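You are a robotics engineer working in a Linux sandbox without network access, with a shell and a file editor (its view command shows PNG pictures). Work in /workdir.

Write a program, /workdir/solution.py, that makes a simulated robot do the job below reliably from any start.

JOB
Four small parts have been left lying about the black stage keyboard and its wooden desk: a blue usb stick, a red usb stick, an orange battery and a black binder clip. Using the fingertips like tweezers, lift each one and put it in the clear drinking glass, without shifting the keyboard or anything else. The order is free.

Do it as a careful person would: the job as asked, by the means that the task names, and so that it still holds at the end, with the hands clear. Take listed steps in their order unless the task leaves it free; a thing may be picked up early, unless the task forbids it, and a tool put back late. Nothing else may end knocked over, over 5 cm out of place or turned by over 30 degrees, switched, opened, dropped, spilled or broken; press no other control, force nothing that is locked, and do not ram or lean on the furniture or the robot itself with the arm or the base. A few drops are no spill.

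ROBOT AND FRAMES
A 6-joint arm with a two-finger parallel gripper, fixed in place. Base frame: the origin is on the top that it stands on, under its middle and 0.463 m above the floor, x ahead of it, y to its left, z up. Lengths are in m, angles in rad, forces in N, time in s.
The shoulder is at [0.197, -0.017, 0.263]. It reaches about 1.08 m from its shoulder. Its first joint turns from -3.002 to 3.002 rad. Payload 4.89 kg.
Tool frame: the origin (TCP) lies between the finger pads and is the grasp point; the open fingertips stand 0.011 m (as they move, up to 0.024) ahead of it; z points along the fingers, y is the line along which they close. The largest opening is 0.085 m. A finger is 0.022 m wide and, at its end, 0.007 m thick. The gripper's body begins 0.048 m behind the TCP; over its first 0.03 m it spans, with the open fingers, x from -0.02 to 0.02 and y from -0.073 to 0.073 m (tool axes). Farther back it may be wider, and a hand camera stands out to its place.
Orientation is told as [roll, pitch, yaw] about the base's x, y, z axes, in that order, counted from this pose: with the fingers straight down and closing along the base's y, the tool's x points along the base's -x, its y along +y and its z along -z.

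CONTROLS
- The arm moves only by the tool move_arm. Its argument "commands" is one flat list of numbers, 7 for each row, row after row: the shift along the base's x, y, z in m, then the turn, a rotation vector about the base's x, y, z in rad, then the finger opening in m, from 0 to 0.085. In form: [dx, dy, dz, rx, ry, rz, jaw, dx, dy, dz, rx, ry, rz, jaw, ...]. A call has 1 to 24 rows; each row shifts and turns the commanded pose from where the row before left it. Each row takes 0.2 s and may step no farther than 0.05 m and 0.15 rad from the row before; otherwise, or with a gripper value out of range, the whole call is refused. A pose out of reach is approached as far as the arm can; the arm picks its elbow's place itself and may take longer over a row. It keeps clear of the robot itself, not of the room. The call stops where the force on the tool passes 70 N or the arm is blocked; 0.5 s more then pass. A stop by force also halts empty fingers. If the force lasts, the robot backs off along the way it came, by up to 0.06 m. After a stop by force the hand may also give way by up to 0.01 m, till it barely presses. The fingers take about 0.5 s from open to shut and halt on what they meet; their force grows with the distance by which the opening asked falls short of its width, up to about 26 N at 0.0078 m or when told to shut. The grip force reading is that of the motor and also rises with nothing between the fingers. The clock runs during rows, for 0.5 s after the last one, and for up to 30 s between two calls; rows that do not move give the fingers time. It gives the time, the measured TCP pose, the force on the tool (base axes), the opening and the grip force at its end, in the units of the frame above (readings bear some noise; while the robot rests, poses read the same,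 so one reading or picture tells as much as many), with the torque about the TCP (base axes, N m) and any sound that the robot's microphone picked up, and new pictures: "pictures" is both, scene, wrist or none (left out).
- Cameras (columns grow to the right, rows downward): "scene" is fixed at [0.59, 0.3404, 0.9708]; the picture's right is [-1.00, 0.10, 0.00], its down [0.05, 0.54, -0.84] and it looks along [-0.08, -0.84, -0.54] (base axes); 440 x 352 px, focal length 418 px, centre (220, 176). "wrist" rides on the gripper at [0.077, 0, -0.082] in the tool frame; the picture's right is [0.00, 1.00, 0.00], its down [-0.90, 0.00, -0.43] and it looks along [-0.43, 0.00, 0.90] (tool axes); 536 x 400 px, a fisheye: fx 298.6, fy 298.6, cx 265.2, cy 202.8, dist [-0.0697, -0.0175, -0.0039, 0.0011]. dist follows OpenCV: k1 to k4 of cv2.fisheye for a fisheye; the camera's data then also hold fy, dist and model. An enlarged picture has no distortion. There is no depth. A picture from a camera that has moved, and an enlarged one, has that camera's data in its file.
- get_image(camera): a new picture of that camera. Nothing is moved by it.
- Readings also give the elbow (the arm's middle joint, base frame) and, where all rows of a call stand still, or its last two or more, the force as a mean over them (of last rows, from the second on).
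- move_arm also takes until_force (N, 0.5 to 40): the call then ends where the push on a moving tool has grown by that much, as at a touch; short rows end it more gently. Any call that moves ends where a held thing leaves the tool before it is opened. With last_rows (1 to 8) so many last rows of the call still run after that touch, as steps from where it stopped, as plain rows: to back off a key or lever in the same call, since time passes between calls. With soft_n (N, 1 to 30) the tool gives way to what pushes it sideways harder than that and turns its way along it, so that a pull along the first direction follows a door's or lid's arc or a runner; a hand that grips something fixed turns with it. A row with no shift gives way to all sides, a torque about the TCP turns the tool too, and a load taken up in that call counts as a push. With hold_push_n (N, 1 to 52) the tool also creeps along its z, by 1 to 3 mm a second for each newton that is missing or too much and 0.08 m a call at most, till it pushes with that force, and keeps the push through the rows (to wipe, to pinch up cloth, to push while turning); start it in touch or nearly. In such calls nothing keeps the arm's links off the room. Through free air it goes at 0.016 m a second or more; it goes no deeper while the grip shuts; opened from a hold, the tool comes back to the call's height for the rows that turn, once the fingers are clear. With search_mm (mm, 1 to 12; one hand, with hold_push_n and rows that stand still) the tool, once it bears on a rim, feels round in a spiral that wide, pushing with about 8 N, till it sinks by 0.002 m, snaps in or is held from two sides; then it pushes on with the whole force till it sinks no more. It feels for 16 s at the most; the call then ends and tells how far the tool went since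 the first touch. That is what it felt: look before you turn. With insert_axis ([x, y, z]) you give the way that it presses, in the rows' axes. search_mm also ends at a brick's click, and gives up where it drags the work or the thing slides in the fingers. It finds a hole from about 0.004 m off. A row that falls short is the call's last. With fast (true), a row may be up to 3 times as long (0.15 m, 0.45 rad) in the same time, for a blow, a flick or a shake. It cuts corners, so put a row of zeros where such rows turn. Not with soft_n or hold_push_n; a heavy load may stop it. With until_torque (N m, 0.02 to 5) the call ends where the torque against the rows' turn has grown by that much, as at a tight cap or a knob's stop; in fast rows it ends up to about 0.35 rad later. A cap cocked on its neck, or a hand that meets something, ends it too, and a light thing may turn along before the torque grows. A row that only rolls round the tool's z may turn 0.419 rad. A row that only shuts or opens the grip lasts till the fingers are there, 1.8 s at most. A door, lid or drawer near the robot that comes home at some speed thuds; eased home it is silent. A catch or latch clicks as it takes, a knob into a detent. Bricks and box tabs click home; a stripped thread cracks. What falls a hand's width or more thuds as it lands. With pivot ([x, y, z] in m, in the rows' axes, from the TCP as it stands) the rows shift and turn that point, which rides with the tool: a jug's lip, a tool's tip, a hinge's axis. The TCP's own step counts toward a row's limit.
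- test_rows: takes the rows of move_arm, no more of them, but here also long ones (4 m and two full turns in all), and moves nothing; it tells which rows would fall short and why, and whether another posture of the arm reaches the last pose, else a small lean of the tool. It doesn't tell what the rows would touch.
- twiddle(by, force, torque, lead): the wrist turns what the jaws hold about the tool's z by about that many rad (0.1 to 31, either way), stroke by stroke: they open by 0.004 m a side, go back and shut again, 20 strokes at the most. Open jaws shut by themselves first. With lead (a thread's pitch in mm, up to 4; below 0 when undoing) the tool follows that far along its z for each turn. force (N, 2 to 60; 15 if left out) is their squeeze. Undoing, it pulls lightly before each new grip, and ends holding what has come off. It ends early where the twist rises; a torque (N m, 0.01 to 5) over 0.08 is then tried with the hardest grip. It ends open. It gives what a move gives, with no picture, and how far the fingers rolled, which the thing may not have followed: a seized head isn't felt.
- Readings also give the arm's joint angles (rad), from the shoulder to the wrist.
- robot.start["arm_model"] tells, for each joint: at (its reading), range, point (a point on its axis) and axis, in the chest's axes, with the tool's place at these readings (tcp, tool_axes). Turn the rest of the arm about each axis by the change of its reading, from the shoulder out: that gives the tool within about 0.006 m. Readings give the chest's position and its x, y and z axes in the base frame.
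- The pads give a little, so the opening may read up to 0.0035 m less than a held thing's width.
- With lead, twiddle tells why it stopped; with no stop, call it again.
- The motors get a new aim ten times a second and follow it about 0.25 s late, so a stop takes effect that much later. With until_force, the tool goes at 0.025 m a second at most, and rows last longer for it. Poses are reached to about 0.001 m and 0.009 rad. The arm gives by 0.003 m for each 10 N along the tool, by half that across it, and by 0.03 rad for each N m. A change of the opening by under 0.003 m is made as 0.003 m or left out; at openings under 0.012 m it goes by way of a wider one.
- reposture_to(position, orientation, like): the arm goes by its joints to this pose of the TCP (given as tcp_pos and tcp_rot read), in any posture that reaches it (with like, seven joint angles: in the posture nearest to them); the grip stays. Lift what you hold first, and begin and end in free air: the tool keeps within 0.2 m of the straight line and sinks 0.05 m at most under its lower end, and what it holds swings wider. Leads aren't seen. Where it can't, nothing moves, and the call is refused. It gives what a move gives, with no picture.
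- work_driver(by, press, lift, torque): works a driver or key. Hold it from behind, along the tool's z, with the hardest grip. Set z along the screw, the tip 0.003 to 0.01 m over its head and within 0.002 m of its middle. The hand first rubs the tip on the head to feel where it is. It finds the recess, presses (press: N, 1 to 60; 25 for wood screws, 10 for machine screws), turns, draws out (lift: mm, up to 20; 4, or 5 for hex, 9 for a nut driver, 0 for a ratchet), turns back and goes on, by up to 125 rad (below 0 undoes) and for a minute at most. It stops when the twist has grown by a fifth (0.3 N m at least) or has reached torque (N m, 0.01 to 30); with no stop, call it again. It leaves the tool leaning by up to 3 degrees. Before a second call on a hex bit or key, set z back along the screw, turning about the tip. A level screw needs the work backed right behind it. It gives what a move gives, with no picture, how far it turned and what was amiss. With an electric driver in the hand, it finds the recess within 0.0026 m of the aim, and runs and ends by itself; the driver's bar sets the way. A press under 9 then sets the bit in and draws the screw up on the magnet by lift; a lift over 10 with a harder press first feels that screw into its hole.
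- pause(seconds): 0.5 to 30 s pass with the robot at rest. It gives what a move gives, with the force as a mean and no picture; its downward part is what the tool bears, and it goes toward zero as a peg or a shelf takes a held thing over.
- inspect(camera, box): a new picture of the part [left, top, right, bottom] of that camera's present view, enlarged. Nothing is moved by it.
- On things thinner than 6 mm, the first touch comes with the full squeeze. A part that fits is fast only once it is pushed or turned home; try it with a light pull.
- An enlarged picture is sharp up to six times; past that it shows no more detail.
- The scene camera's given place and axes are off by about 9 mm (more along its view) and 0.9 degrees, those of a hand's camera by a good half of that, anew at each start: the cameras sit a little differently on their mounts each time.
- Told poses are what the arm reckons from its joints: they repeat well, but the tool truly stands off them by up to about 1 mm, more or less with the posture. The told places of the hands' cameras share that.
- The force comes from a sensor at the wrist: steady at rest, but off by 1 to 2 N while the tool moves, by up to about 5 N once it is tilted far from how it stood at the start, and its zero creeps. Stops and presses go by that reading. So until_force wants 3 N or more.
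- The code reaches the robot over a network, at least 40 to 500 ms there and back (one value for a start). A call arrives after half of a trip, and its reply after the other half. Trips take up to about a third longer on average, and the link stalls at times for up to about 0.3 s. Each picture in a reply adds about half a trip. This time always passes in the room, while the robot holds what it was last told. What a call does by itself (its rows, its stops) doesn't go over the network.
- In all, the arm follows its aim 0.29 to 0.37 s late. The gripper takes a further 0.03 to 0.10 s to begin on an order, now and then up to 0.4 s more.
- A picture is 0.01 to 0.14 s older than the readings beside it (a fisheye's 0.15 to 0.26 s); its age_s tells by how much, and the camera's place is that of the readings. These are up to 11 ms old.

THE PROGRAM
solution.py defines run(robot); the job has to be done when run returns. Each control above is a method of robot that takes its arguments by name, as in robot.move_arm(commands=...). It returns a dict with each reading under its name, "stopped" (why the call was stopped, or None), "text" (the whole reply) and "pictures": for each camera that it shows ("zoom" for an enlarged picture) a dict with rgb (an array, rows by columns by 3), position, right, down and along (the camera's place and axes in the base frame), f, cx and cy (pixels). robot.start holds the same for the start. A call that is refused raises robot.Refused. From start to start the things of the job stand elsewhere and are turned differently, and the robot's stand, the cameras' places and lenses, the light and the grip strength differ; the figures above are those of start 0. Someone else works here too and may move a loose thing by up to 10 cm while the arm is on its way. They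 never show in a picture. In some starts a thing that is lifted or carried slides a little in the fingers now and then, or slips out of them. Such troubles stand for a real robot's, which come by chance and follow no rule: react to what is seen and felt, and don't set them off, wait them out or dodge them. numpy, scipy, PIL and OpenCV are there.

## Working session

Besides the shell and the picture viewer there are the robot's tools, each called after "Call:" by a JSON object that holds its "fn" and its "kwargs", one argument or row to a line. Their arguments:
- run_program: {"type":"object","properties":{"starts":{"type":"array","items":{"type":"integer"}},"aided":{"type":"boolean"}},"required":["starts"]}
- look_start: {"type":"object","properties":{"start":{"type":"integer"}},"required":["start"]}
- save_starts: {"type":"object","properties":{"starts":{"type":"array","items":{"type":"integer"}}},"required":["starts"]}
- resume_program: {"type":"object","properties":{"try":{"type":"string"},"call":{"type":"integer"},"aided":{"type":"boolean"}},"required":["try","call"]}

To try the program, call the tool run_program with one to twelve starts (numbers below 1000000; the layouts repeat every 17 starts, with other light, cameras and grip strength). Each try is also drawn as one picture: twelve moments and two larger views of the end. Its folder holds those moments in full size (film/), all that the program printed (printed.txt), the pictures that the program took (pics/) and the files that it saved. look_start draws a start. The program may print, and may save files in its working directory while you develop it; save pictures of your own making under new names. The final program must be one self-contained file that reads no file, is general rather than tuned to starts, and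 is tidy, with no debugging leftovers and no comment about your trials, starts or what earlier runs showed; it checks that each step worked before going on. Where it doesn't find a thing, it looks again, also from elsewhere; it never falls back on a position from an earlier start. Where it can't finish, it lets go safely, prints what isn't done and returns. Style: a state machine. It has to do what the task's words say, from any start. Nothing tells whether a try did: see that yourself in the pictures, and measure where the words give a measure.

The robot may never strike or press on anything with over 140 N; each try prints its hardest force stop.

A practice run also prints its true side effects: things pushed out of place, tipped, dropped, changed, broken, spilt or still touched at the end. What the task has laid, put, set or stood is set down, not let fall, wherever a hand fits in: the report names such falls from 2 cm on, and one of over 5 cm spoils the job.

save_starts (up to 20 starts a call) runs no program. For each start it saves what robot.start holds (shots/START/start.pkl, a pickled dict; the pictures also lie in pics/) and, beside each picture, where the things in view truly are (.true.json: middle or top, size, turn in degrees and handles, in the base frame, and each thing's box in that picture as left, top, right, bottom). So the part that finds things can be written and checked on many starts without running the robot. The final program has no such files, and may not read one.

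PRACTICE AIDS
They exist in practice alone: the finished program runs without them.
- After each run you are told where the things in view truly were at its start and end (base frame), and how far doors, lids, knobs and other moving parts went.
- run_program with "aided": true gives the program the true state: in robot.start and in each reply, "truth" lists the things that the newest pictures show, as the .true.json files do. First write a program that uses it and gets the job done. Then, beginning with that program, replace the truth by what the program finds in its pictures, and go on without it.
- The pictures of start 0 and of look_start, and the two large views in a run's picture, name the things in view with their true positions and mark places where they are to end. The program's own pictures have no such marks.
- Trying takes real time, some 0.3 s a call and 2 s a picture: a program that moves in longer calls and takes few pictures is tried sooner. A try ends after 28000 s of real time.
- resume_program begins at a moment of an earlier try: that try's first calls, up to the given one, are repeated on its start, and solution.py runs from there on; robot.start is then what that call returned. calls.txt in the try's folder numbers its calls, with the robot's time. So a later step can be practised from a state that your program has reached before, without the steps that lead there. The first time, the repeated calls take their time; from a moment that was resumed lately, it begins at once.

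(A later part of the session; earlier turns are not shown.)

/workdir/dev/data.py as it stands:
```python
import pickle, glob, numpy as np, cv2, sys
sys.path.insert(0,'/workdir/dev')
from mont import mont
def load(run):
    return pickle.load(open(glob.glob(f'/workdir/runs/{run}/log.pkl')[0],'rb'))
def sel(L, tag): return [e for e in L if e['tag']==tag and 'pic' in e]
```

```bash
cd /workdir && cat dev/src/e_job.py; cat dev/hook.py dev/build.py
```

```text
# ---------------------------------------------------------------- the robot

class Arm:
    """The robot, moved by poses, and its hand camera."""

    def __init__(self, robot):
        self.robot = robot
        self.reading = robot.start
        self.jaw = JAW_OPEN
        self.mount = np.zeros(6)

    @property
    def width(self):
        return max(self.reading["grip_width"], 0.0)

    @property
    def pose(self):
        axes = Rotation.from_euler("xyz", self.reading["tcp_rot"]).as_matrix() @ TOOL_DOWN
        pose = pose_of(self.reading["tcp_pos"], axes)
        wound = self.reading["joint angles"][0] - self.reading["joint angles"][-1]
        pose[5] = wound + wrap(pose[5] - wound)
        return pose

    def follow(self, goals, step=0.04, **options):
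        """Moves through the poses in straight lines and comes to rest; tells whether it got there."""
        poses = [self.pose]
        for goal in goals:
            change = goal - poses[-1]
            angle = np.linalg.norm(change[3:5]) + abs(change[5])
            count = int(max(np.linalg.norm(change[:3]) / step, angle / min(0.14, 5 * step))) + 1
            poses += list(np.linspace(poses[-1], goal, count + 1)[1:])
        poses = np.array(poses + poses[-1:] * 2)
        axes = tool_axes(poses)
        turns = Rotation.from_matrix(axes[1:] @ np.swapaxes(axes[:-1], 1, 2)).as_rotvec()
        rows = np.c_[np.diff(poses[:, :3], axis=0), turns, np.full(len(turns), self.jaw)]
        for batch in np.array_split(rows, -(-len(rows) // 24)):
            self.reading = self.robot.move_arm(commands=batch.ravel().tolist(), **options)
            if self.reading["stopped"] or "out of reach" in self.reading["text"]:
                return False
        return np.linalg.norm((self.pose - poses[-1])[:3]) < 0.004

    def feel(self, goal, step=0.005):
        """A slow straight move that ends at the first touch; tells whether it got there without one."""
        return self.follow([goal], step, until_force=3.0)

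    def grip(self, jaw):
        self.jaw = jaw
        self.reading = self.robot.move_arm(commands=([0.0] * 6 + [float(jaw)]) * 4)

    def picture(self):
        return View(self.robot.get_image(camera="wrist")["pictures"]["wrist"], self.pose, self.width, self.mount)

    def enlarged(self, view, target, half):
        """An enlarged picture of what lies within half of the target in the present view."""
        radius = half * view.focal[0] / np.linalg.norm(target - view.origin)
        middle = np.clip(view.project(target), 20, view.size - 20)
        box = np.r_[np.maximum(middle - radius, 0), np.minimum(middle + radius, view.size - 1)]
        reply = self.robot.inspect(camera="wrist", box=[int(edge) for edge in box])
        return View(reply["pictures"]["zoom"], view.pose, view.jaw, self.mount)


def ring_pose(azimuth, radius, height, lean=0.0, spin=0.0):
    """A pose on a circle about the base, with the fingers leaning outward."""
    return np.r_[radius * level(azimuth) + height * UP, lean * level(azimuth - np.pi / 2)[:2], azimuth - spin]


# ---------------------------------------------------------------- the job

class Job:
    """The state machine. Each state is a method that does one step, checks it and returns the next state.

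    survey -> gauge -> choose -> (search) -> aim -> pinch -> carry -> insert -> confirm -> choose ... -> finish
    A step that fails raises Setback, which leads to recover.
    """
    TRIES = 10
    # Pinch place along the part, play between fingers and part, and the side to look from, try after try.
    VARIANTS = [(0.0, 0.014, 0), (0.0, 0.014, 0), (0.0, 0.014, 1), (-0.006, 0.008, 2), (0.006, 0.008, 0)]

    def __init__(self, robot):
        self.robot, self.arm = robot, Arm(robot)
        self.room = None
        self.ready = False
        self.todo = list(PARTS)
        self.setbacks = dict.fromkeys(PARTS + [None], 0)
        self.searches = dict.fromkeys(PARTS, 0)
        self.leads = {part: [] for part in PARTS}
        self.last_seen = {}
        self.let_go_inside = set()
        self.part = self.sighting = self.grasp = self.inside = None
        self.held = None
        self.way_out = []

    def run(self):
        state = self.survey
        while state is not None:
            try:
                state = state()
            except (Setback, self.robot.Refused) as reason:
                print(f"{state.__name__}: {reason}")
                self.setbacks[self.part] += 1
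                state = self.recover if max(self.setbacks.values()) < self.TRIES + 4 else self.give_up
        print("Not done: " + ", ".join(part.name for part in self.todo) if self.todo else "All four parts are in the glass.")

    # -- steps that several states share

    def spheres(self):
        if self.held is None:
            return hand_spheres(max(self.arm.width, self.arm.jaw))
        return np.r_[hand_spheres(self.arm.width), np.c_[self.held, np.zeros(len(self.held))]]

    def check_hold(self):
        if self.held is not None and self.arm.width < 0.004:
            self.held = None
            self.last_seen[self.part] = self.arm.pose[:3]
            self.searches[self.part] = 0
            raise Setback(f"the {self.part.name} slipped out of the fingers")

    def move(self, goals, step):
        arrived = self.arm.follow(goals, step)
        self.check_hold()
        if not arrived:
            raise Setback("the hand didn't get where it should")

    def travel(self, goal):
        carrying = self.held is not None
        self.move(plan_route(self.room, self.arm.pose, goal, self.spheres(), carrying), 0.025 if carrying else 0.04)

    def withdraw(self):
        """Takes the hand back up the way it came down."""
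        goals, self.way_out = self.way_out, []
        if goals:
            self.move(goals, 0.015)

    def look(self, target, distance, direction=UP, yaw=None):
        self.travel(plan_view(self.room, self.arm.pose, target, distance, direction, self.spheres(), yaw))
        return self.arm.picture()

    def desk_quarters(self):
        points = self.room.open_desk()
        corners = cv2.boxPoints(cv2.minAreaRect(points[:, :2].astype(np.float32)))
        corners = corners[np.argsort(heading(corners))]
        return np.c_[(corners + corners.mean(0)) / 2, np.full(4, self.room.desk)]

    def update_glass(self, views, around, half):
        """Looks for the glass in the views; tells whether it was there."""
        room = self.room
        grid = patch(np.r_[around[:2], room.desk + GLASS_HEIGHT], half + 0.045, 0.0015)
        on_desk = (room.lookup(room.inland, grid) > 0.005) & (room.lookup(room.raised, grid) < 0.5)
        rim = find_rim(views, grid, on_desk)
        if rim is not None:
            room.glass = rim
        return rim is not None

    def search_glass(self):
        targets = list(self.desk_quarters()) if self.room.glass is None else [self.room.glass, *self.desk_quarters()]
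        for direction in (UP, UP - 0.6 * level(heading(self.room.middle))):
            for target in targets:
                if self.update_glass([self.look(target, 0.3, direction)], target, 0.16):
                    return
        raise Setback("the glass isn't to be seen")

    def spot_outside_glass(self, part, views, around, half):
        """Rough sightings of the part on the desk or the keyboard, best first."""
        room = self.room
        if part.colour:
            grid = room.surface(patch(around, half, 0.002)) + 0.003 * UP
            allowed = room.lookup(room.work, grid)
        else:
            grid = patch(np.r_[around[:2], room.desk + part.body[2] / 2], min(half, 0.3), 0.001)
            allowed = room.lookup(room.work, grid) & (room.lookup(room.heights, grid) < room.desk + 0.03)
        if room.glass is not None:
            allowed &= np.linalg.norm((grid - room.glass)[..., :2], axis=-1) > GLASS_RADIUS - 0.003
        return [each for each in spot(part, views, grid, 2, allowed) if each.score > part.least_score]

    def seen_in_glass(self):
        part, room = self.part, self.room
        floor = room.glass - (GLASS_HEIGHT - GLASS_FLOOR) * UP
        view = self.look(floor, 0.22)
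        if not self.update_glass([view], room.glass, 0.12):
            self.search_glass()
        if np.linalg.norm((room.glass - floor)[:2]) > 0.02:
            floor = room.glass - (GLASS_HEIGHT - GLASS_FLOOR) * UP
            view = self.look(floor, 0.22)
        grid = patch(floor + (0.015 if part.colour else part.body[2] / 2) * UP, 0.06, 0.0008)
        within = np.linalg.norm((grid - floor)[..., :2], axis=-1) < GLASS_RADIUS - 0.008
        return spot(part, [self.arm.enlarged(view, floor, 0.06)], grid, 1, within)[0].score > 1.2 * part.least_score

    def bare_spot(self):
        """A level hand pose over a free place on the desk, at travelling height."""
        room, spheres = self.room, self.spheres()
        points = room.open_desk()[::7]
        free = np.minimum(room.lookup(room.inland, points), room.distance(points + 0.06 * UP))
        free = np.minimum(free, room.glass_distance(points) - 0.04)
        for part in self.todo:
            if part in self.last_seen and part is not self.part:
                free = np.minimum(free, np.linalg.norm((points - self.last_seen[part])[:, :2], axis=1) - 0.03)
        lows = np.c_[points + spheres[:, 2].max() * UP, np.zeros((len(points), 2)), heading(points)]
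        highs = shifted(lows, (room.travel_height + 0.003 - room.desk) * UP)
        upper = spheres[spheres[:, 2] < -0.02]
        cost = strain(room, np.array([lows, highs]), upper).max(0) - 20 * np.minimum(free, 0.055)
        best = (cost + effort(self.arm.pose, highs)).argmin()
        return highs[best], lows[best]

    def touch_down(self):
        """Lowers the hand over a free place on the desk until it, or what it holds, touches."""
        high, low = self.bare_spot()
        self.travel(high)
        self.update_glass([self.arm.picture()], high, 0.12)
        if self.room.glass_distance(low[:3]) < 0.06:
            raise Setback("the glass has been moved into the way")
        self.way_out = [high]
        early = not self.arm.feel(shifted(low, 0.007 * UP))
        return not early and not self.arm.feel(shifted(low, -0.007 * UP), 0.001)

    # -- the states

    def survey(self):
        """Looks at the place from many sides, calibrates the camera, maps the room and spots the things."""
        arm, scene = self.arm, self.robot.start["pictures"]["scene"]
        origin, ray = np.array(scene["position"]), np.array(scene["along"])
        azimuth = heading(origin + ray * (0.3 - origin[2]) / ray[2])
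        self.move([ring_pose(heading(arm.pose), 0.52, 0.66)], 0.04)
        views, close_ups = [], []
        for offset in (-0.35, -0.12, 0.12, 0.35):
            azimuths = np.linspace(heading(arm.pose), azimuth + offset, 4)[1:]
            self.move([ring_pose(each, 0.54, 0.66, 0.1) for each in azimuths], 0.04)
            views.append(arm.picture())
        self.map_room(views, close_ups)
        first, last = np.percentile(heading(self.room.grid[self.room.work]), (0.5, 99.5))
        for count, each in enumerate(np.arange(last - 0.08, first + 0.05, -0.14)):
            self.travel(ring_pose(each, 0.62 + 0.06 * (count % 2), 0.73, 0.44, 2.9))
            views.append(arm.picture())
        for target, spin in zip(self.desk_quarters(), (2.2, 1.1, 0.0, -0.9)):
            views.append(self.look(target, 0.36, yaw=heading(target) - spin))
            close_ups.append(arm.enlarged(views[-1], target, 0.15))
        self.map_room(views, close_ups)
        room = self.room
        if not self.update_glass(views, room.middle, 0.33):
            self.search_glass()
        room.flatten(room.glass, GLASS_RADIUS + 0.015, GLASS_HEIGHT + 0.02)
        for part in PARTS:
            if part.colour:
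                self.leads[part] = self.spot_outside_glass(part, views, room.middle, 0.4)
            else:
                self.leads[part] = self.spot_outside_glass(part, close_ups, room.open_desk().mean(0), 0.3)
            for lead in self.leads[part][:1]:
                self.last_seen[part] = lead.centre
                if lead.centre[2] < room.desk + 0.03:
                    room.flatten(lead.centre, 0.04, 0.025)
        room.build()
        return self.gauge

    def map_room(self, views, close_ups):
        self.arm.mount = calibrate(views)
        for view in views + close_ups:
            view.correct(self.arm.mount)
        self.room = Room(point_cloud(views))

    def gauge(self):
        """Touches the bare desk once, which ties the camera's heights to those of the fingertips."""
        arm, room = self.arm, self.room
        arm.jaw = 0.018
        if not self.touch_down():
            raise Setback("the desk wasn't felt where it was seen")
        near = room.cloud[(np.abs(room.cloud - arm.pose[:3] * [1, 1, 0] - room.desk * UP) < [0.06, 0.06, 0.004]).all(1)]
        felt = arm.pose[2] - tip_reach(arm.width)
        error = np.median(near[:, 2]) - felt
        arm.mount = arm.mount + error * np.r_[TOOL_Z_IN_CAMERA, 0.0, 0.0, 0.0]
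        room.desk = felt
        room.glass[2] = felt + GLASS_HEIGHT
        self.withdraw()
        self.ready = True
        return self.choose

    def choose(self):
        """Takes the next part; one that keeps failing waits until the others have had their turn."""
        waiting = [part for part in self.todo if self.setbacks[part] < self.TRIES]
        if not waiting:
            self.part = None
            return self.finish
        self.part = min(waiting, key=lambda part: self.setbacks[part] // 4)
        return self.aim if self.leads[self.part] else self.search

    def search(self):
        """Looks for the part near where it was, in the glass, and then everywhere, from above and aslant."""
        part, room = self.part, self.room
        stage, self.searches[part] = self.searches[part], self.searches[part] + 1
        self.arm.jaw = JAW_OPEN
        toward_base = -level(heading(room.middle))
        if stage == 0 and part in self.last_seen:
            around, half = room.surface(self.last_seen[part]), 0.2
            plans = [(around, UP), (around, UP + 0.5 * toward_base)]
        else:
            if self.seen_in_glass():
                return self.tick_off
            if stage > 1 and part in self.let_go_inside:
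                print(f"The {part.name} was let go inside the glass and isn't seen outside it.")
                return self.tick_off
            around, half = room.middle if part.colour else room.open_desk().mean(0), 0.4
            raised = room.surface(room.grid[room.work & (room.raised > 0.5)])
            targets = list(self.desk_quarters())
            if part.colour:
                targets += [each.mean(0) for each in np.array_split(raised[np.argsort(heading(raised))], 2)]
            slant = turn((0.0, 0.9, -0.9)[stage % 3] * UP) @ toward_base * (0.0 if stage < 2 else 1.0)
            plans = [(target, UP + slant) for target in targets]
        views, close_ups = [], []
        for target, direction in plans:
            views.append(self.look(target, 0.3, direction))
            close_ups.append(self.arm.enlarged(views[-1], target, 0.17))
        self.update_glass(views, room.glass, 0.12)
        self.leads[part] = self.spot_outside_glass(part, close_ups, around, half)
        if self.leads[part]:
            return self.aim
        if stage == 0:
            return self.search
        raise Setback(f"the {part.name} isn't to be seen")

    def aim(self):
        """Measures the part from two close views and brings the open fingers above it."""
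        arm, part = self.arm, self.part
        sighting = self.leads[part].pop(0)
        variant = self.VARIANTS[self.setbacks[part] % len(self.VARIANTS)]
        grasp = plan_grasp(self.room, arm.pose, part, sighting, variant)
        for _ in range(3):
            arm.jaw, close_ups = grasp.opening + 0.016, []
            for pose in (grasp.aside, grasp.hover):
                self.travel(pose)
                view = arm.picture()
                self.update_glass([view], self.room.glass, 0.12)
                close_ups.append(arm.enlarged(view, sighting.centre, 0.06))
            sighting = measure(part, close_ups, sighting, self.room.desk)
            if sighting is None:
                raise Setback(f"the {part.name} isn't where it was thought to be")
            self.last_seen[part], self.searches[part] = sighting.centre, 0
            grasp = plan_grasp(self.room, arm.pose, part, sighting, variant, like=grasp.pinch)
            if np.linalg.norm((grasp.hover - arm.pose) / [1, 1, 1, 20, 20, 20]) < 0.025:
                self.sighting, self.grasp, self.leads[part] = sighting, grasp, []
                arm.jaw = grasp.opening
                self.travel(grasp.hover)
                return self.pinch
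        raise Setback(f"the {part.name} can't be measured")

    def pinch(self):
        """Goes down around the part, makes sure that it is still there, closes the fingers and lifts it."""
        arm, part, grasp, sighting = self.arm, self.part, self.grasp, self.sighting
        back = grasp.hover - grasp.pinch
        back /= back[2]
        self.way_out = [grasp.hover]
        if not arm.feel(grasp.pinch + 0.028 * back):
            raise Setback("something is in the way of the hand")
        close_up = arm.enlarged(arm.picture(), sighting.centre, 0.06)
        again = spot(part, [close_up], patch(sighting.centre, 0.06, 0.0008))[0]
        if again.score < part.least_score or np.linalg.norm(again.centre - sighting.centre) > 0.005:
            raise Setback(f"the {part.name} has been moved")
        self.leads[part] = [sighting]
        if not arm.feel(grasp.pinch + 0.004 * back, 0.004):
            raise Setback("something is in the way of the fingers")
        if not arm.feel(grasp.pinch, 0.001):
            arm.follow([shifted(arm.pose, 0.0015 * UP)])
        arm.grip(0.0)
        if abs(arm.width - grasp.width) > 0.0035:
            arm.grip(grasp.opening)
            raise Setback(f"the fingers didn't close on the {part.name} as they should")
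        self.leads[part] = []
        self.held = (sighting.place(part.corners()) - arm.pose[:3]) @ tool_axes(arm.pose)
        self.held[:, 1] -= self.held[:, 1].mean()
        self.way_out = [shifted(arm.pose, 0.012 * UP), grasp.hover]
        self.withdraw()
        return self.carry

    def carry(self):
        """Brings the part above the glass, and makes sure of the glass's place from there."""
        arm, room = self.arm, self.room
        for _ in range(4):
            expected = room.glass
            above, inside = plan_insertion(room, arm.pose, arm.width, self.held)
            self.travel(above)
            if not self.update_glass([arm.picture()], expected, 0.12):
                self.search_glass()
            elif np.linalg.norm(room.glass - expected) < 0.006:
                self.way_out = [shifted(above, room.glass - expected)]
                self.inside = shifted(inside, room.glass - expected)
                self.move(self.way_out, 0.01)
                return self.insert
        raise Setback("the glass's place is unsure")

    def insert(self):
        """Lowers the part into the glass, checks that it is well inside, and lets go."""
        arm, room, expected = self.arm, self.room, self.room.glass
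        arm.feel(self.inside, 0.003)
        self.check_hold()
        if placed(arm.pose, self.held)[:, 2].mean() > room.glass[2] - 0.012:
            raise Setback(f"the {self.part.name} met something before it was inside the glass")
        if not self.update_glass([arm.picture()], expected, 0.03) or np.linalg.norm(room.glass - expected) > 0.008:
            raise Setback("the glass isn't around the fingers")
        arm.grip(arm.width + RELEASE_PLAY)
        self.held = None
        self.let_go_inside.add(self.part)
        self.last_seen[self.part], self.searches[self.part] = room.glass, 0
        self.withdraw()
        return self.confirm

    def confirm(self):
        """Looks into the glass for the part; if it doesn't show there, it is looked for outside."""
        return self.tick_off if self.seen_in_glass() else self.search

    def tick_off(self):
        self.todo.remove(self.part)
        return self.choose

    def recover(self):
        """Gets the hand back into free air and decides how to go on."""
        self.withdraw()
        if self.held is not None:
            return self.carry if self.setbacks[self.part] % 2 else self.set_down
        if not self.ready:
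            return self.survey if self.room is None or self.room.glass is None else self.gauge
        return self.choose

    def set_down(self):
        """Lays the held part on a free place on the desk, to be taken afresh."""
        self.touch_down()
        self.check_hold()
        self.arm.grip(self.arm.width + 0.008)
        self.held = None
        self.last_seen[self.part], self.searches[self.part] = self.arm.pose[:3], 0
        self.withdraw()
        return self.choose

    def finish(self):
        """Takes the hand well clear of everything."""
        self.travel(ring_pose(heading(self.room.glass), 0.52, 0.62))
        return None

    def give_up(self):
        """Lets go of anything held, on what lies below, and raises the hand."""
        start = self.arm.pose
        if self.held is not None:
            self.arm.feel(np.r_[start[:2], self.room.desk, start[3:]])
            self.arm.grip(self.arm.width + RELEASE_PLAY)
        self.arm.follow([start] + self.way_out, 0.015)
        return None


def run(robot):
    Job(robot).run()


# ---- dev hook
import pickle as _pk, time as _tm, traceback as _tb, functools as _ft
_LOG=[]; _F=open('trace.txt','w'); _J=[None]; _T0=_tm.time()
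np.set_printoptions(suppress=True,precision=4,linewidth=220)
def _say(*a):
    j=_J[0]; print(f"[{j.arm.reading['time']:.1f} c{_N[0]} r{_tm.time()-_T0:.0f}]",*a,file=_F,flush=True)
_N=[0]; _S=['']
class _Rob:
    def __init__(s,r): s.r=r; s.start=r.start; s.Refused=r.Refused
    def __getattr__(s,n):
        def f(**k):
            rep=getattr(s.r,n)(**k); _N[0]+=1
            for x in rep['text'].split('\n'):
                if any(w in x for w in ('heard','out of reach','stopped','left the')): _say('   !!',x[:150])
            if rep.get('truth'): _J[0].truth=rep['truth']
            return rep
        return f
_vi=View.__init__
def _init(s,pic,pose,jaw,mount):
    _vi(s,pic,pose,jaw,mount); s.n=len(_LOG); _LOG.append(dict(tag=_S[0],pic=pic,pose=pose,w=jaw,mount=mount.copy(),call=_N[0],truth=getattr(_J[0],'truth',None)))
View.__init__=_init
def _state(name):
    f=getattr(Job,name)
    @_ft.wraps(f)
    def g(s):
        _S[0]=name+' '+(s.part.name if s.part else ''); _say('==',_S[0],s.arm.pose,'w',s.arm.width)
        try: return f(s)
        except Exception as e: _say('   EXC',repr(e)); raise
    setattr(Job,name,g)
for _n in 'survey gauge choose search aim pinch carry insert confirm tick_off recover set_down finish give_up'.split(): _state(_n)
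def _fmt(r):
    if isinstance(r,Sighting): return f"({r.centre} {np.degrees(Rotation.from_matrix(r.axes).as_euler('xyz')).round(1)} {r.score:.2f})"
    if isinstance(r,(list,tuple)): return ' '.join(_fmt(x) for x in r)
    if isinstance(r,Grasp): return f"pinch {r.pinch} aside {r.aside[:3]-r.hover[:3]}"
    return str(r)
def _trace(name):
    f=globals()[name]
    def g(*a,**k):
        t=_tm.time(); r=f(*a,**k); vs=[v.n for x in a if isinstance(x,list) for v in x if isinstance(v,View)]
        if name!='plan_route' or _tm.time()-t>0.15: _say('  ',name,vs[-3:] or '',_fmt(r[:2] if name=='plan_route' else r),f'{_tm.time()-t:.1f}s')
        return r
    globals()[name]=g
for _n in 'calibrate spot measure find_rim plan_grasp plan_insertion plan_view plan_route'.split(): _trace(_n)
_feel=Arm.feel
def _feel2(s,goal,step=0.005):
    r=_feel(s,goal,step); _say('   feel',r,'err mm',(1000*(s.pose-goal)).round(1),'z',round(s.pose[2],4),'F',s.reading['ft_force']); return r
Arm.feel=_feel2
def run(robot):
    j=_J[0]=Job(_Rob(robot))
    try: j.run()
    except Exception: _tb.print_exc(); _tb.print_exc(file=_F)
    _say('end',j.arm.mount*1000,j.room.desk if j.room else None)
    _pk.dump(dict(log=_LOG,cloud=j.room.cloud.astype(np.float32) if j.room else None,desk=j.room.desk if j.room else None),open('log2.pkl','wb'))
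import glob, sys, os
here=os.path.dirname(os.path.abspath(__file__))
src=''.join(open(f).read() for f in sorted(glob.glob(here+'/src/*.py'))).rstrip()+'\n'
open(here+'/sol.py','w').write(src)
if len(sys.argv)>1:
    extra=''.join('\n'+open(here+'/'+f+'.py').read() for f in sys.argv[2:]) if sys.argv[1]=='dev' else ''
    open(here+'/../solution.py','w').write(src+(open(here+'/hook.py').read()+extra if sys.argv[1]=='dev' else ''))
```

```bash
cd /workdir && python dev/build.py dev && python -c "import solution" && echo ok
```

```text
ok
```

Call:
{"fn": "run_program", "kwargs": {
  "starts": [6]
}}

```text
start 6: the program ran to its end; ended at 1308 s after 689 calls; force stops 0; side effects: none; picture: runs/009_start6/film.png
truly, at the start (base frame, m): usb stick middle [0.673, -0.275, 0.419], turned 135.0 degrees; drinking glass middle [0.514, -0.405, 0.345], turned -27.0 degrees; usb stick middle [0.79, -0.194, 0.401], turned 131.0 degrees; rechargeable battery middle [0.438, -0.651, 0.309], turned 135.0 degrees; binder clip middle [0.353, -0.514, 0.31], turned 134.0 degrees; highest c key middle [0.727, -0.194, 0.384], turned to -0.0 degrees (shut 0.0, open 2.0); white master button middle [0.592, -0.473, 0.552], slid to -0.0 (shut 0.0, open 0.002); very high a sharp key middle [0.731, -0.235, 0.396], turned to -0.0 degrees (shut 0.0, open 3.0); very high b key middle [0.748, -0.202, 0.384], turned to -0.0 degrees (shut 0.0, open 2.0); channel seven pan knob middle [0.658, -0.458, 0.544], turned to 135.0 degrees (shut 0.0, open 270.0); very high g sharp key middle [0.75, -0.253, 0.396], turned to -0.0 degrees (shut 0.0, open 3.0); channel seven bass knob middle [0.638, -0.477, 0.552], turned to 195.0 degrees (shut 0.0, open 270.0); channel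 seven treble knob middle [0.617, -0.496, 0.559], turned to 135.0 degrees (shut 0.0, open 270.0); very high a key middle [0.766, -0.22, 0.384], turned to -0.0 degrees (shut 0.0, open 2.0); very high f sharp key middle [0.769, -0.272, 0.396], turned to -0.0 degrees (shut 0.0, open 3.0); channel six pan knob middle [0.677, -0.478, 0.544], turned to 135.0 degrees (shut 0.0, open 270.0)
truly, at the end (base frame, m): usb stick middle [0.475, -0.549, 0.306], turned -139.0 degrees; drinking glass middle [0.515, -0.405, 0.345], turned -27.0 degrees; usb stick middle [0.51, -0.392, 0.319], turned -94.0 degrees; rechargeable battery middle [0.402, -0.487, 0.309], turned -50.0 degrees; binder clip middle [0.522, -0.402, 0.312], turned -168.0 degrees; white master button middle [0.592, -0.473, 0.552], slid to -0.0 (shut 0.0, open 0.002); keyboard power switch middle [0.605, -0.293, 0.424], turned to 11.0 degrees (shut -11.0, open 11.0); channel seven treble knob middle [0.617, -0.496, 0.559], turned to 135.0 degrees (shut 0.0, open 270.0); channel seven bass knob middle [0.638, -0.477, 0.552], turned to 195.0 degrees (shut 0.0, open 270.0); channel seven pan knob middle [0.658, -0.458, 0.544], turned to 135.0 degrees (shut 0.0, open 270.0); channel six treble knob middle [0.636, -0.516, 0.559], turned to 165.0 degrees (shut 0.0, open 270.0); channel six bass knob middle [0.656, -0.497, 0.552], turned to 225.0 degrees (shut 0.0, open 270.0); channel six pan knob middle [0.677, -0.478, 0.544], turned to 135.0 degrees (shut 0.0, open 270.0); channel five treble knob middle [0.654, -0.536, 0.559], turned to 195.0 degrees (shut 0.0, open 270.0); channel five bass knob middle [0.675, -0.517, 0.552], turned to 135.0 degrees (shut 0.0, open 270.0); channel five pan knob middle [0.695,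 -0.498, 0.544], turned to 135.0 degrees (shut 0.0, open 270.0)
truly, parts that move: highest c key turns from 0 (shut) to 2 (open) degrees: -0 at the start, -0 to -0 on the way, -0 at the end; white master button slides from 0 (shut) to 2 (open) mm: -0 at the start, -0 to -0 on the way, -0 at the end; very high a sharp key turns from 0 (shut) to 3 (open) degrees: -0 at the start, -0 to -0 on the way, -0 at the end; very high b key turns from 0 (shut) to 2 (open) degrees: -0 at the start, -0 to -0 on the way, -0 at the end; channel seven pan knob turns from 0 (shut) to 270 (open) degrees: 135 at the start, 135 to 135 on the way, 135 at the end; very high g sharp key turns from 0 (shut) to 3 (open) degrees: -0 at the start, -0 to -0 on the way, -0 at the end; channel seven bass knob turns from 0 (shut) to 270 (open) degrees: 195 at the start, 195 to 195 on the way, 195 at the end; channel seven treble knob turns from 0 (shut) to 270 (open) degrees: 135 at the start, 135 to 135 on the way, 135 at the end
gauge: the desk wasn't felt where it was seen
insert: the glass isn't around the fingers
insert: the glass isn't around the fingers
insert: the glass isn't around the fingers
insert: the glass isn't around the fingers
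insert: the glass isn't around the fingers
insert: the glass isn't around the fingers
pinch: the fingers didn't close on the blue USB stick as they should
insert: the glass isn't around the fingers
pinch: the blue USB stick has been moved
insert: the glass isn't around the fingers
insert: the glass isn't around the fingers
insert: the glass isn't around the fingers
insert: the glass isn't around the fingers
insert: the glass isn't around the fingers
insert: the glass isn't around the fingers
insert: the glass isn't around the fingers
insert: the glass isn't around the fingers
insert: the glass isn't around the fingers
insert: the glass isn't around the fingers
insert: the glass isn't around the fingers
insert: the glass isn't around the fingers
insert: the glass isn't around the fingers
insert: the glass isn't around the fingers
insert: the glass isn't around the fingers
insert: the glass isn't around the fingers
insert: the glass isn't around the fingers
pinch: the battery has been moved
insert: the glass isn't around the fingers
insert: the glass isn't around the fingers
insert: the glass isn't around the fingers
insert: the glass isn't around the fingers
insert: the glass isn't around the fingers
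set_down: the red USB stick slipped out of the fingers
Not done: battery, blue USB stick, red USB stick
```

```bash
cd /workdir && ls runs/009_start6 | head; grep -v "plan_route\|plan_view" runs/009_start6/trace.txt | head -130 | cut -c1-230
```

```text
calls.txt
film
film.png
log2.pkl
pics
printed.txt
solution.py
trace.txt
[0.0 c0 r0] == survey  [ 0.4506 -0.1476  0.6062  0.     -0.      0.    ] w 0.0852
[12.0 c9 r19]    calibrate [1, 2, 3] [-0.0003 -0.0001 -0.     -0.0019  0.0045  0.0036] 0.5s
[48.3 c34 r87]    calibrate [12, 14, 16] [ 0.0041 -0.0029  0.001  -0.0026  0.0038 -0.0003] 3.6s
[48.3 c34 r102]    find_rim [12, 14, 16] [ 0.5133 -0.405   0.3862] 1.1s
[48.3 c34 r108]    spot [13, 15, 17] ([ 0.3618 -0.5054  0.3097] [   0.     0.  -135.6] 0.70) ([ 0.5548 -0.2954  0.3097] [ 0.   0.  62.1] 0.28) 5.1s
[48.3 c34 r108]    spot [12, 14, 16] ([ 0.4423 -0.656   0.3162] [  0.   0. 144.] 0.19) ([ 0.2763 -0.526   0.3042] [  0.   0. 144.] 0.06) 0.7s
[48.3 c34 r109]    spot [12, 14, 16] ([ 0.6743 -0.274   0.4242] [ 0.  0. 36.] 0.17) ([ 0.7483 -0.132   0.4002] [  0.   0. 168.] 0.03) 0.6s
[48.3 c34 r110]    spot [12, 14, 16] ([ 0.7903 -0.192   0.4042] [ 0.  0. 48.] 0.23) ([ 0.5423 -0.574   0.3042] [  0.   0. 108.] 0.02) 0.7s
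[48.3 c34 r110] == gauge  [ 0.5693 -0.3864  0.578  -0.0013  0.0069  0.189 ] w 0.0852
[79.3 c36 r149]    find_rim [18] [ 0.5153 -0.4073  0.3862] 0.1s
[79.3 c37 r156]    !! stopped in row 19: the force on the tool changed by as much as was asked; the commanded pose now lies on the row's line, as far along as the tool got
[84.0 c37 r156]    feel False err mm [-0.5 -0.7 11.6  3.   2.6  0.6] z 0.3261 F [-0.3, -0.5, 0.7]
[84.0 c37 r156]    EXC Setback("the desk wasn't felt where it was seen")
[84.0 c37 r156] == recover  [ 0.4718 -0.5467  0.3261  0.003   0.0026 -0.857 ] w 0.018
[86.4 c38 r159] == gauge  [ 0.4725 -0.5461  0.4108  0.003   0.0026 -0.857 ] w 0.018
[88.2 c40 r163]    find_rim [19] [ 0.515  -0.4073  0.3862] 0.1s
[93.6 c41 r169]    feel True err mm [-0.3  0.4  0.1 -3.8 -3.3  0.6] z 0.3287 F [0.1, 0.3, 0.2]
[93.6 c42 r172]    !! stopped in row 7: the force on the tool changed by as much as was asked; the commanded pose now lies on the row's line, as far along as the tool got
[95.6 c42 r172]    feel False err mm [-0.1  0.4 11.5 -3.8 -3.3  0.6] z 0.3261 F [0.3, 0.2, -0.1]
[98.2 c43 r175] == choose  [ 0.4723 -0.5464  0.425   0.003   0.0026 -0.857 ] w 0.018
[98.2 c43 r175] == aim binder clip [ 0.4723 -0.5464  0.425   0.003   0.0026 -0.857 ] w 0.018
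[98.2 c43 r175]    plan_grasp  pinch [ 0.3583 -0.5089  0.3259  0.     -0.     -2.3665] aside [-0.05  -0.049  0.   ] 0.1s
[101.8 c45 r182]    find_rim [20] None 0.1s
[104.1 c48 r187]    find_rim [22] None 0.1s
[104.1 c49 r189]    spot [21, 23] ([ 0.3626 -0.5054  0.3102] [   0.     0.  -134.6] 0.68) 0.9s
[104.1 c49 r190]    measure [21, 23] ([ 0.3626 -0.5054  0.3102] [   0.     0.  -136.6] 0.75) 1.3s
[104.1 c49 r190]    plan_grasp  pinch [ 0.359  -0.5089  0.3259  0.     -0.     -2.3848] aside [-0.0509 -0.0481  0.    ] 0.1s
[107.7 c50 r193] == pinch binder clip [ 0.3589 -0.5084  0.4291 -0.0041  0.0058 -2.379 ] w 0.046
[112.1 c51 r198]    feel True err mm [ 0.1  0.1 -0.1  2.8 -0.1 -3.2] z 0.3538 F [0.0, 0.0, -0.1]
[112.1 c53 r202]    spot [25] ([ 0.3634 -0.5046  0.3102] [   0.     0.  -134.6] 0.50) 0.7s
[115.6 c54 r205]    feel True err mm [-0.  -0.  -0.5  2.8 -0.1 -3.2] z 0.3294 F [-0.6, -0.3, 0.1]
[117.5 c55 r207]    feel True err mm [-0.2  0.2  0.6 -3.7 -6.3  5.8] z 0.3265 F [-0.6, 0.2, 0.2]
[122.2 c57 r215] == carry binder clip [ 0.3588 -0.5083  0.4285 -0.0013  0.0043 -2.388 ] w 0.032
[122.2 c57 r215]    plan_insertion  [ 0.5081 -0.4063  0.4344 -0.1039 -0.06   -0.258 ] [ 0.5096 -0.4088  0.385  -0.1039 -0.06   -0.258 ] 0.2s
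[127.8 c59 r227]    find_rim [26] [ 0.5125 -0.4044  0.3867] 0.1s
[129.4 c60 r229] == insert binder clip [ 0.5053 -0.4036  0.4346 -0.1106 -0.0629 -0.2591] w 0.032
[133.9 c61 r238]    feel True err mm [-0.5  0.9  0.2  0.9  2.3 -0.5] z 0.3852 F [-0.3, 0.0, 0.6]
[133.9 c62 r240]    find_rim [27] None 0.1s
[133.9 c62 r240]    EXC Setback("the glass isn't around the fingers")
[133.9 c62 r240] == recover binder clip [ 0.5066 -0.405   0.3852 -0.103  -0.0577 -0.2585] w 0.032
[136.3 c63 r243] == carry binder clip [ 0.5058 -0.404   0.4346 -0.0975 -0.0643 -0.2584] w 0.032
[136.3 c63 r243]    plan_insertion  [ 0.5056 -0.4034  0.4344 -0.1039 -0.06   -0.2584] [ 0.5071 -0.4059  0.385  -0.1039 -0.06   -0.2584] 0.2s
[138.4 c65 r249]    find_rim [28] [ 0.5129 -0.4048  0.3867] 0.1s
[140.0 c66 r251] == insert binder clip [ 0.5057 -0.404   0.4342 -0.1049 -0.0572 -0.2586] w 0.032
[144.6 c67 r260]    feel True err mm [ 0.3  0.7 -0.3 -6.6 -2.9 -0.7] z 0.3847 F [-0.1, -0.3, 0.0]
[144.6 c68 r262]    find_rim [29] None 0.1s
[144.6 c68 r262]    EXC Setback("the glass isn't around the fingers")
[144.6 c68 r262] == recover binder clip [ 0.5078 -0.4056  0.3847 -0.1106 -0.0629 -0.2591] w 0.032
[146.9 c69 r266] == set_down binder clip [ 0.5058 -0.4033  0.4344 -0.0994 -0.0638 -0.2585] w 0.032
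[150.2 c71 r274]    find_rim [30] [ 0.5143 -0.4051  0.3867] 0.1s
[155.6 c72 r284]    feel True err mm [ 0.4  0.2  0.1 -3.8 -3.3  1.5] z 0.3333 F [-0.3, 0.3, -0.1]
[155.6 c73 r287]    !! stopped in row 8: the force on the tool changed by as much as was asked; the commanded pose now lies on the row's line, as far along as the tool got
[157.9 c73 r287]    feel False err mm [ 0.6  0.1  9.4 -2.3 -2.   1.5] z 0.3286 F [-0.5, 0.8, 1.3]
[162.2 c75 r292] == choose binder clip [ 0.4556 -0.5218  0.4293  0.003   0.0026 -0.852 ] w 0.0408
[162.2 c75 r292] == search binder clip [ 0.4556 -0.5218  0.4293  0.003   0.0026 -0.852 ] w 0.0408
[170.3 c81 r306]    find_rim [31, 33] [ 0.515  -0.4036  0.3867] 0.1s
[170.3 c81 r310]    spot [32, 34] ([ 0.4529 -0.5169  0.3102] [  0.    0.  -49.6] 0.56) ([ 0.5089 -0.6909  0.3102] [ 0.   0.  14.3] 0.27) 3.6s
[170.3 c81 r310] == aim binder clip [ 0.3955 -0.4055  0.4819 -0.3541 -0.3531  1.3547] w 0.0852
[170.3 c81 r310]    plan_grasp  pinch [ 0.4561 -0.5207  0.3259  0.     -0.     -4.0081] aside [-0.0596  0.0084  0.    ] 0.0s
[184.8 c84 r325]    find_rim [35] None 0.1s
[187.1 c87 r331]    find_rim [37] [ 0.5169 -0.4044  0.3867] 0.1s
[187.1 c88 r333]    spot [36, 38] ([ 0.4521 -0.5185  0.3102] [  0.    0.  -50.6] 0.70) 0.9s
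[187.1 c88 r333]    measure [36, 38] ([ 0.4521 -0.5185  0.3102] [  0.    0.  -49.1] 0.79) 1.3s
[187.1 c88 r333]    plan_grasp  pinch [ 0.4554 -0.5223  0.3259  0.     -0.     -3.9986] aside [-0.0597  0.0078  0.    ] 0.1s
[190.7 c89 r336] == pinch binder clip [ 0.4551 -0.5224  0.4292  0.0017 -0.0051 -4.0022] w 0.0464
[195.0 c90 r342]    feel True err mm [-0.2 -0.2  0.   3.4  6.8 -3.6] z 0.3539 F [-0.4, 0.2, 0.7]
[195.0 c92 r345]    spot [40] ([ 0.4529 -0.5193  0.3102] [  0.    0.  -46.8] 0.61) 0.6s
[198.6 c93 r349]    feel True err mm [ 0.  -0.2  0.  -3.5  0.9  5.4] z 0.3299 F [0.0, 0.1, -0.2]
[200.7 c94 r352]    feel True err mm [ 0.1 -0.1 -0.4  1.7 -5.1 -3.6] z 0.3255 F [0.0, 0.4, -0.1]
[205.4 c96 r363] == carry binder clip [ 0.4553 -0.5217  0.4288 -0.0013  0.0015 -3.9952] w 0.032
[205.4 c96 r363]    plan_insertion  [ 0.518  -0.4075  0.4325 -0.06   -0.1039 -1.475 ] [ 0.5205 -0.409   0.383  -0.06   -0.1039 -1.475 ] 0.2s
[213.6 c99 r381]    find_rim [41] [ 0.5138 -0.4064  0.3867] 0.1s
[215.2 c100 r383] == insert binder clip [ 0.5148 -0.4102  0.4331 -0.0604 -0.1041 -1.4746] w 0.032
[219.8 c101 r392]    feel True err mm [-0.   1.3  0.8 -0.4 -0.2  0.4] z 0.3838 F [-0.4, 0.2, 0.0]
[219.8 c102 r393]    find_rim [42] [ 0.5156 -0.4034  0.3867] 0.1s
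[223.8 c104 r400] == confirm binder clip [ 0.5148 -0.4095  0.4323 -0.0604 -0.1041 -1.4746] w 0.036
[227.3 c106 r405]    find_rim [43] [ 0.5145 -0.4049  0.3867] 0.1s
[227.3 c107 r407]    spot [44] ([ 0.5228 -0.4154  0.3212] [  0.    0.  103.1] 0.72) 0.7s
[227.3 c107 r407] == tick_off binder clip [ 0.4645 -0.4621  0.4356  0.1796 -0.1727 -2.242 ] w 0.036
[227.3 c107 r407] == choose binder clip [ 0.4645 -0.4621  0.4356  0.1796 -0.1727 -2.242 ] w 0.036
[227.3 c107 r407] == aim battery [ 0.4645 -0.4621  0.4356  0.1796 -0.1727 -2.242 ] w 0.036
[227.3 c107 r407]    plan_grasp  pinch [ 0.4382 -0.653   0.335   0.     -0.     -3.7699] aside [-0.0566  0.0411  0.    ] 0.0s
[232.8 c109 r414]    find_rim [45] None 0.2s
[235.1 c112 r419]    find_rim [47] None 0.1s
[235.1 c113 r420]    spot [46] ([ 0.4407 -0.6552  0.3162] [  0.   0. 132.] 0.36) 0.1s
[235.1 c113 r420]    spot [48] ([ 0.4415 -0.6552  0.3162] [  0.   0. 132.] 0.37) 0.1s
[235.1 c113 r420]    measure [46, 48] ([ 0.4421 -0.6559  0.3123] [ -0.    6.4 135.3] 0.96) 0.4s
[235.1 c113 r420]    plan_grasp  pinch [ 0.4391 -0.6529  0.3269  0.     -0.     -3.9214] aside [-0.0498  0.0492  0.    ] 0.0s
[237.9 c114 r423] == pinch battery [ 0.4394 -0.6525  0.4303  0.     -0.0028 -3.9202] w 0.028
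[242.3 c115 r428]    feel True err mm [ 0.5  0.1  0.7 -3.6  3.5  1.2] z 0.3556 F [-0.4, 0.3, 0.4]
[242.3 c117 r431]    spot [50] ([ 0.4397 -0.6535  0.3123] [  0.   0. 132.] 0.46) 0.1s
[245.4 c118 r434]    feel True err mm [-0.2 -0.3  0.1  2.1 -2.1  1.2] z 0.331 F [0.0, -0.1, 0.5]
[247.5 c119 r437]    feel True err mm [-0.6  0.5 -0.2  2.1 -2.1  1.2] z 0.3267 F [-0.4, 0.1, -0.4]
[252.1 c121 r445] == carry battery [ 0.4394 -0.653   0.4296 -0.0049  0.005  -3.9282] w 0.014
[252.1 c121 r446]    plan_insertion  [ 0.5168 -0.4049  0.4309 -0.     -0.12   -1.4778] [ 0.5203 -0.4049  0.374  -0.     -0.12   -1.4778] 0.2s
[259.9 c124 r465]    find_rim [51] [ 0.5148 -0.4034  0.3867] 0.1s
[261.5 c125 r468] == insert battery [ 0.5175 -0.4036  0.431  -0.0004 -0.1216 -1.4753] w 0.0136
[266.7 c126 r478]    feel True err mm [ 0.8  0.4  1.  -7.1  5.  -6.2] z 0.375 F [-0.2, 0.1, 0.0]
[266.7 c127 r479]    find_rim [52] None 0.1s
[266.7 c127 r479]    EXC Setback("the glass isn't around the fingers")
[266.7 c127 r479] == recover battery [ 0.5214 -0.403   0.375  -0.0071 -0.115  -1.484 ] w 0.0136
[269.2 c128 r484] == carry battery [ 0.5171 -0.4043  0.431   0.0015 -0.1204 -1.4754] w 0.0136
[269.2 c128 r485]    plan_insertion  [ 0.5171 -0.4034  0.4308 -0.     -0.12   -1.4754] [ 0.5206 -0.4034  0.374  -0.     -0.12   -1.4754] 0.3s
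[271.2 c130 r490]    find_rim [53] [ 0.5151 -0.4034  0.3867] 0.1s
[272.8 c131 r492] == insert battery [ 0.5177 -0.4036  0.4308  0.0015 -0.1204 -1.4754] w 0.0136
[277.8 c132 r502]    feel True err mm [ 0.2 -0.7 -0.4  1.5 -0.4  0. ] z 0.3736 F [-1.0, 0.2, -0.2]
[277.8 c133 r504]    find_rim [54] None 0.1s
[277.8 c133 r504]    EXC Setback("the glass isn't around the fingers")
[277.8 c133 r504] == recover battery [ 0.5211 -0.4041  0.3736  0.0015 -0.1204 -1.4754] w 0.0136
[280.0 c134 r508] == set_down battery [ 0.5173 -0.403   0.4305  0.0015 -0.1204 -1.4754] w 0.0136
[282.4 c136 r515]    find_rim [55] [ 0.5152 -0.4051  0.3867] 0.1s
[287.9 c137 r524]    feel True err mm [ 0.6  0.2  0.3 -1.5 -1.3  1.6] z 0.3321 F [-0.7, 0.5, 0.0]
[287.9 c138 r528]    !! stopped in row 7: the force on the tool changed by as much as was asked; the commanded pose now lies on the row's line, as far along as the tool got
[290.0 c138 r528]    feel False err mm [ 0.4  0.1  9.4 -1.5 -1.3  1.6] z 0.3272 F [-0.5, -0.1, 0.5]
[294.3 c140 r534] == choose battery [ 0.4406 -0.5098  0.4285 -0.0002 -0.0028 -0.857 ] w 0.0216
[294.3 c140 r534] == search battery [ 0.4406 -0.5098  0.4285 -0.0002 -0.0028 -0.857 ] w 0.0216
[301.8 c146 r546]    find_rim [56, 58] [ 0.516  -0.4043  0.3867] 0.1s
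[301.8 c146 r546]    spot [57, 59] ([ 0.4387 -0.5099  0.3042] [  0.   0. 120.] 0.32) ([ 0.6227 -0.6099  0.3642] [ 0.  0. 72.] 0.12) 0.1s
[301.8 c146 r546] == aim battery [ 0.3785 -0.3935  0.481  -0.3606 -0.3527  1.3447] w 0.0852
[301.8 c146 r546]    plan_grasp  pinch [ 0.434  -0.5068  0.3244  0.0524 -0.0907 -1.0472] aside [ 0.057  -0.0191  0.0042] 0.0s
[307.9 c148 r554]    find_rim [60] [ 0.5179 -0.4031  0.3867] 0.1s
[310.1 c151 r558]    find_rim [62] [ 0.5155 -0.4054  0.3867] 0.1s
[310.1 c152 r559]    spot [61] ([ 0.4395 -0.5099  0.3042] [  0.   0. 132.] 0.35) 0.1s
[310.1 c152 r559]    spot [63] ([ 0.4419 -0.5123  0.3042] [  0.   0. 120.] 0.35) 0.2s
[310.1 c152 r559]    measure [61, 63] ([ 0.438  -0.5062  0.3125] [ -0.    2.5 -49.4] 0.97) 0.4s
[310.1 c152 r559]    plan_grasp  pinch [ 0.4391 -0.5114  0.3283  0.0682 -0.0795 -0.8617] aside [ 0.0456 -0.0531  0.    ] 0.1s
[312.8 c153 r562] == pinch battery [ 0.4307 -0.5187  0.4312  0.0717 -0.0808 -0.8641] w 0.0284
[317.2 c154 r566]    feel True err mm [-0.1 -0.6  0.   3.5 -1.4 -2.4] z 0.3563 F [-0.2, 0.7, 0.5]
[317.2 c156 r569]    spot [65] ([ 0.4404 -0.5094  0.3125] [  0.   0. 120.] 0.28) 0.1s
[320.2 c157 r571]    feel True err mm [ 0.3 -0.7  0.1 -7.1  1.4  5. ] z 0.3324 F [-0.5, 0.0, 0.8]
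```

```bash
cd /workdir && cat dev/off.py dev/mont.py; grep -n "EXC\|==" runs/009_start6/trace.txt | grep -B2 -A1 "EXC" | grep -v "isn't around" | grep -B1 -A1 EXC | cut -c1-200
```

```text
import subprocess, sys, os, glob, pickle, time
subprocess.run([sys.executable,'/workdir/dev/build.py'])
import numpy as np, cv2, sol
from sol import *
from data import load, sel, mont
np.set_printoptions(suppress=True,linewidth=200,precision=4)
RUNS=[os.path.basename(d) for d in sorted(glob.glob('/workdir/runs/00[45]_*'))]
def prep(n): return pickle.load(open(f'/tmp/prep_{n}.pkl','rb'))
def mk(e,m): return View(e['pic'],pose_of(e['p'],e['R']),e['w'],m)
def survey(L,m): return [mk(e,m) for e in sel(L,'survey')+sel(L,'top')+sel(L,'calib')]
import sys
from PIL import Image, ImageDraw
import os
def mont(files, out, cols=3, size=None, labels=True):
    ims=[Image.open(f).convert('RGB') if isinstance(f,str) else Image.fromarray(f) for f in files]
    if size: ims=[im.resize((size,int(im.size[1]*size/im.size[0])),Image.LANCZOS) for im in ims]
    w=max(i.size[0] for i in ims); h=max(i.size[1] for i in ims)
    rows=(len(ims)+cols-1)//cols
    M=Image.new('RGB',(w*cols,h*rows)); d=ImageDraw.Draw(M)
    for i,im in enumerate(ims):
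        M.paste(im,((i%cols)*w,(i//cols)*h))
        if labels is True and isinstance(files[i],str): d.text(((i%cols)*w+3,(i//cols)*h+3),os.path.basename(files[i]),fill=(0,255,0))
        elif isinstance(labels,list): d.text(((i%cols)*w+3,(i//cols)*h+3),str(labels[i]),fill=(0,255,0))
    M.save(out)
if __name__=='__main__':
    mont(sys.argv[3:],sys.argv[1],int(sys.argv[2]))
13:[48.3 c34 r110] == gauge  [ 0.5693 -0.3864  0.578  -0.0013  0.0069  0.189 ] w 0.0852
18:[84.0 c37 r156]    EXC Setback("the desk wasn't felt where it was seen")
19:[84.0 c37 r156] == recover  [ 0.4718 -0.5467  0.3261  0.003   0.0026 -0.857 ] w 0.018
--
178:[373.8 c185 r676] == pinch blue USB stick [ 0.6691 -0.2639  0.4937 -0.1591 -0.0194  0.7812] w 0.0316
183:[385.5 c192 r697]    EXC Setback("the fingers didn't close on the blue USB stick as they should")
184:[385.5 c192 r697] == recover blue USB stick [ 0.6704 -0.2721  0.4463 -0.1582 -0.0201  0.7902] w 0.032
--
228:[459.9 c233 r795] == pinch blue USB stick [ 0.4725 -0.5467  0.4295 -0.0026  0.003  -4.0042] w 0.0324
231:[464.0 c236 r801]    EXC Setback('the blue USB stick has been moved')
232:[464.0 c236 r801] == recover blue USB stick [ 0.4729 -0.5471  0.3549 -0.0026  0.003  -4.0042] w 0.0324
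--
610:[1110.0 c581 r1524] == pinch battery [ 0.4018 -0.4852  0.4301 -0.0035  0.001  -0.882 ] w 0.0216
613:[1114.4 c584 r1528]    EXC Setback('the battery has been moved')
614:[1114.4 c584 r1528] == recover battery [ 0.4019 -0.4855  0.3544 -0.0035  0.001  -0.882 ] w 0.0216
--
724:[1303.7 c687 r1720] == set_down red USB stick [ 0.5167 -0.3955  0.4335  0.0011 -0.1205 -1.4703] w 0.018
727:[1305.0 c688 r1722]    EXC Setback('the red USB stick slipped out of the fingers')
728:[1305.0 c688 r1722] == recover red USB stick [ 0.4938 -0.4297  0.4331 -0.0986 -0.1235 -1.3798] w 0.0
```

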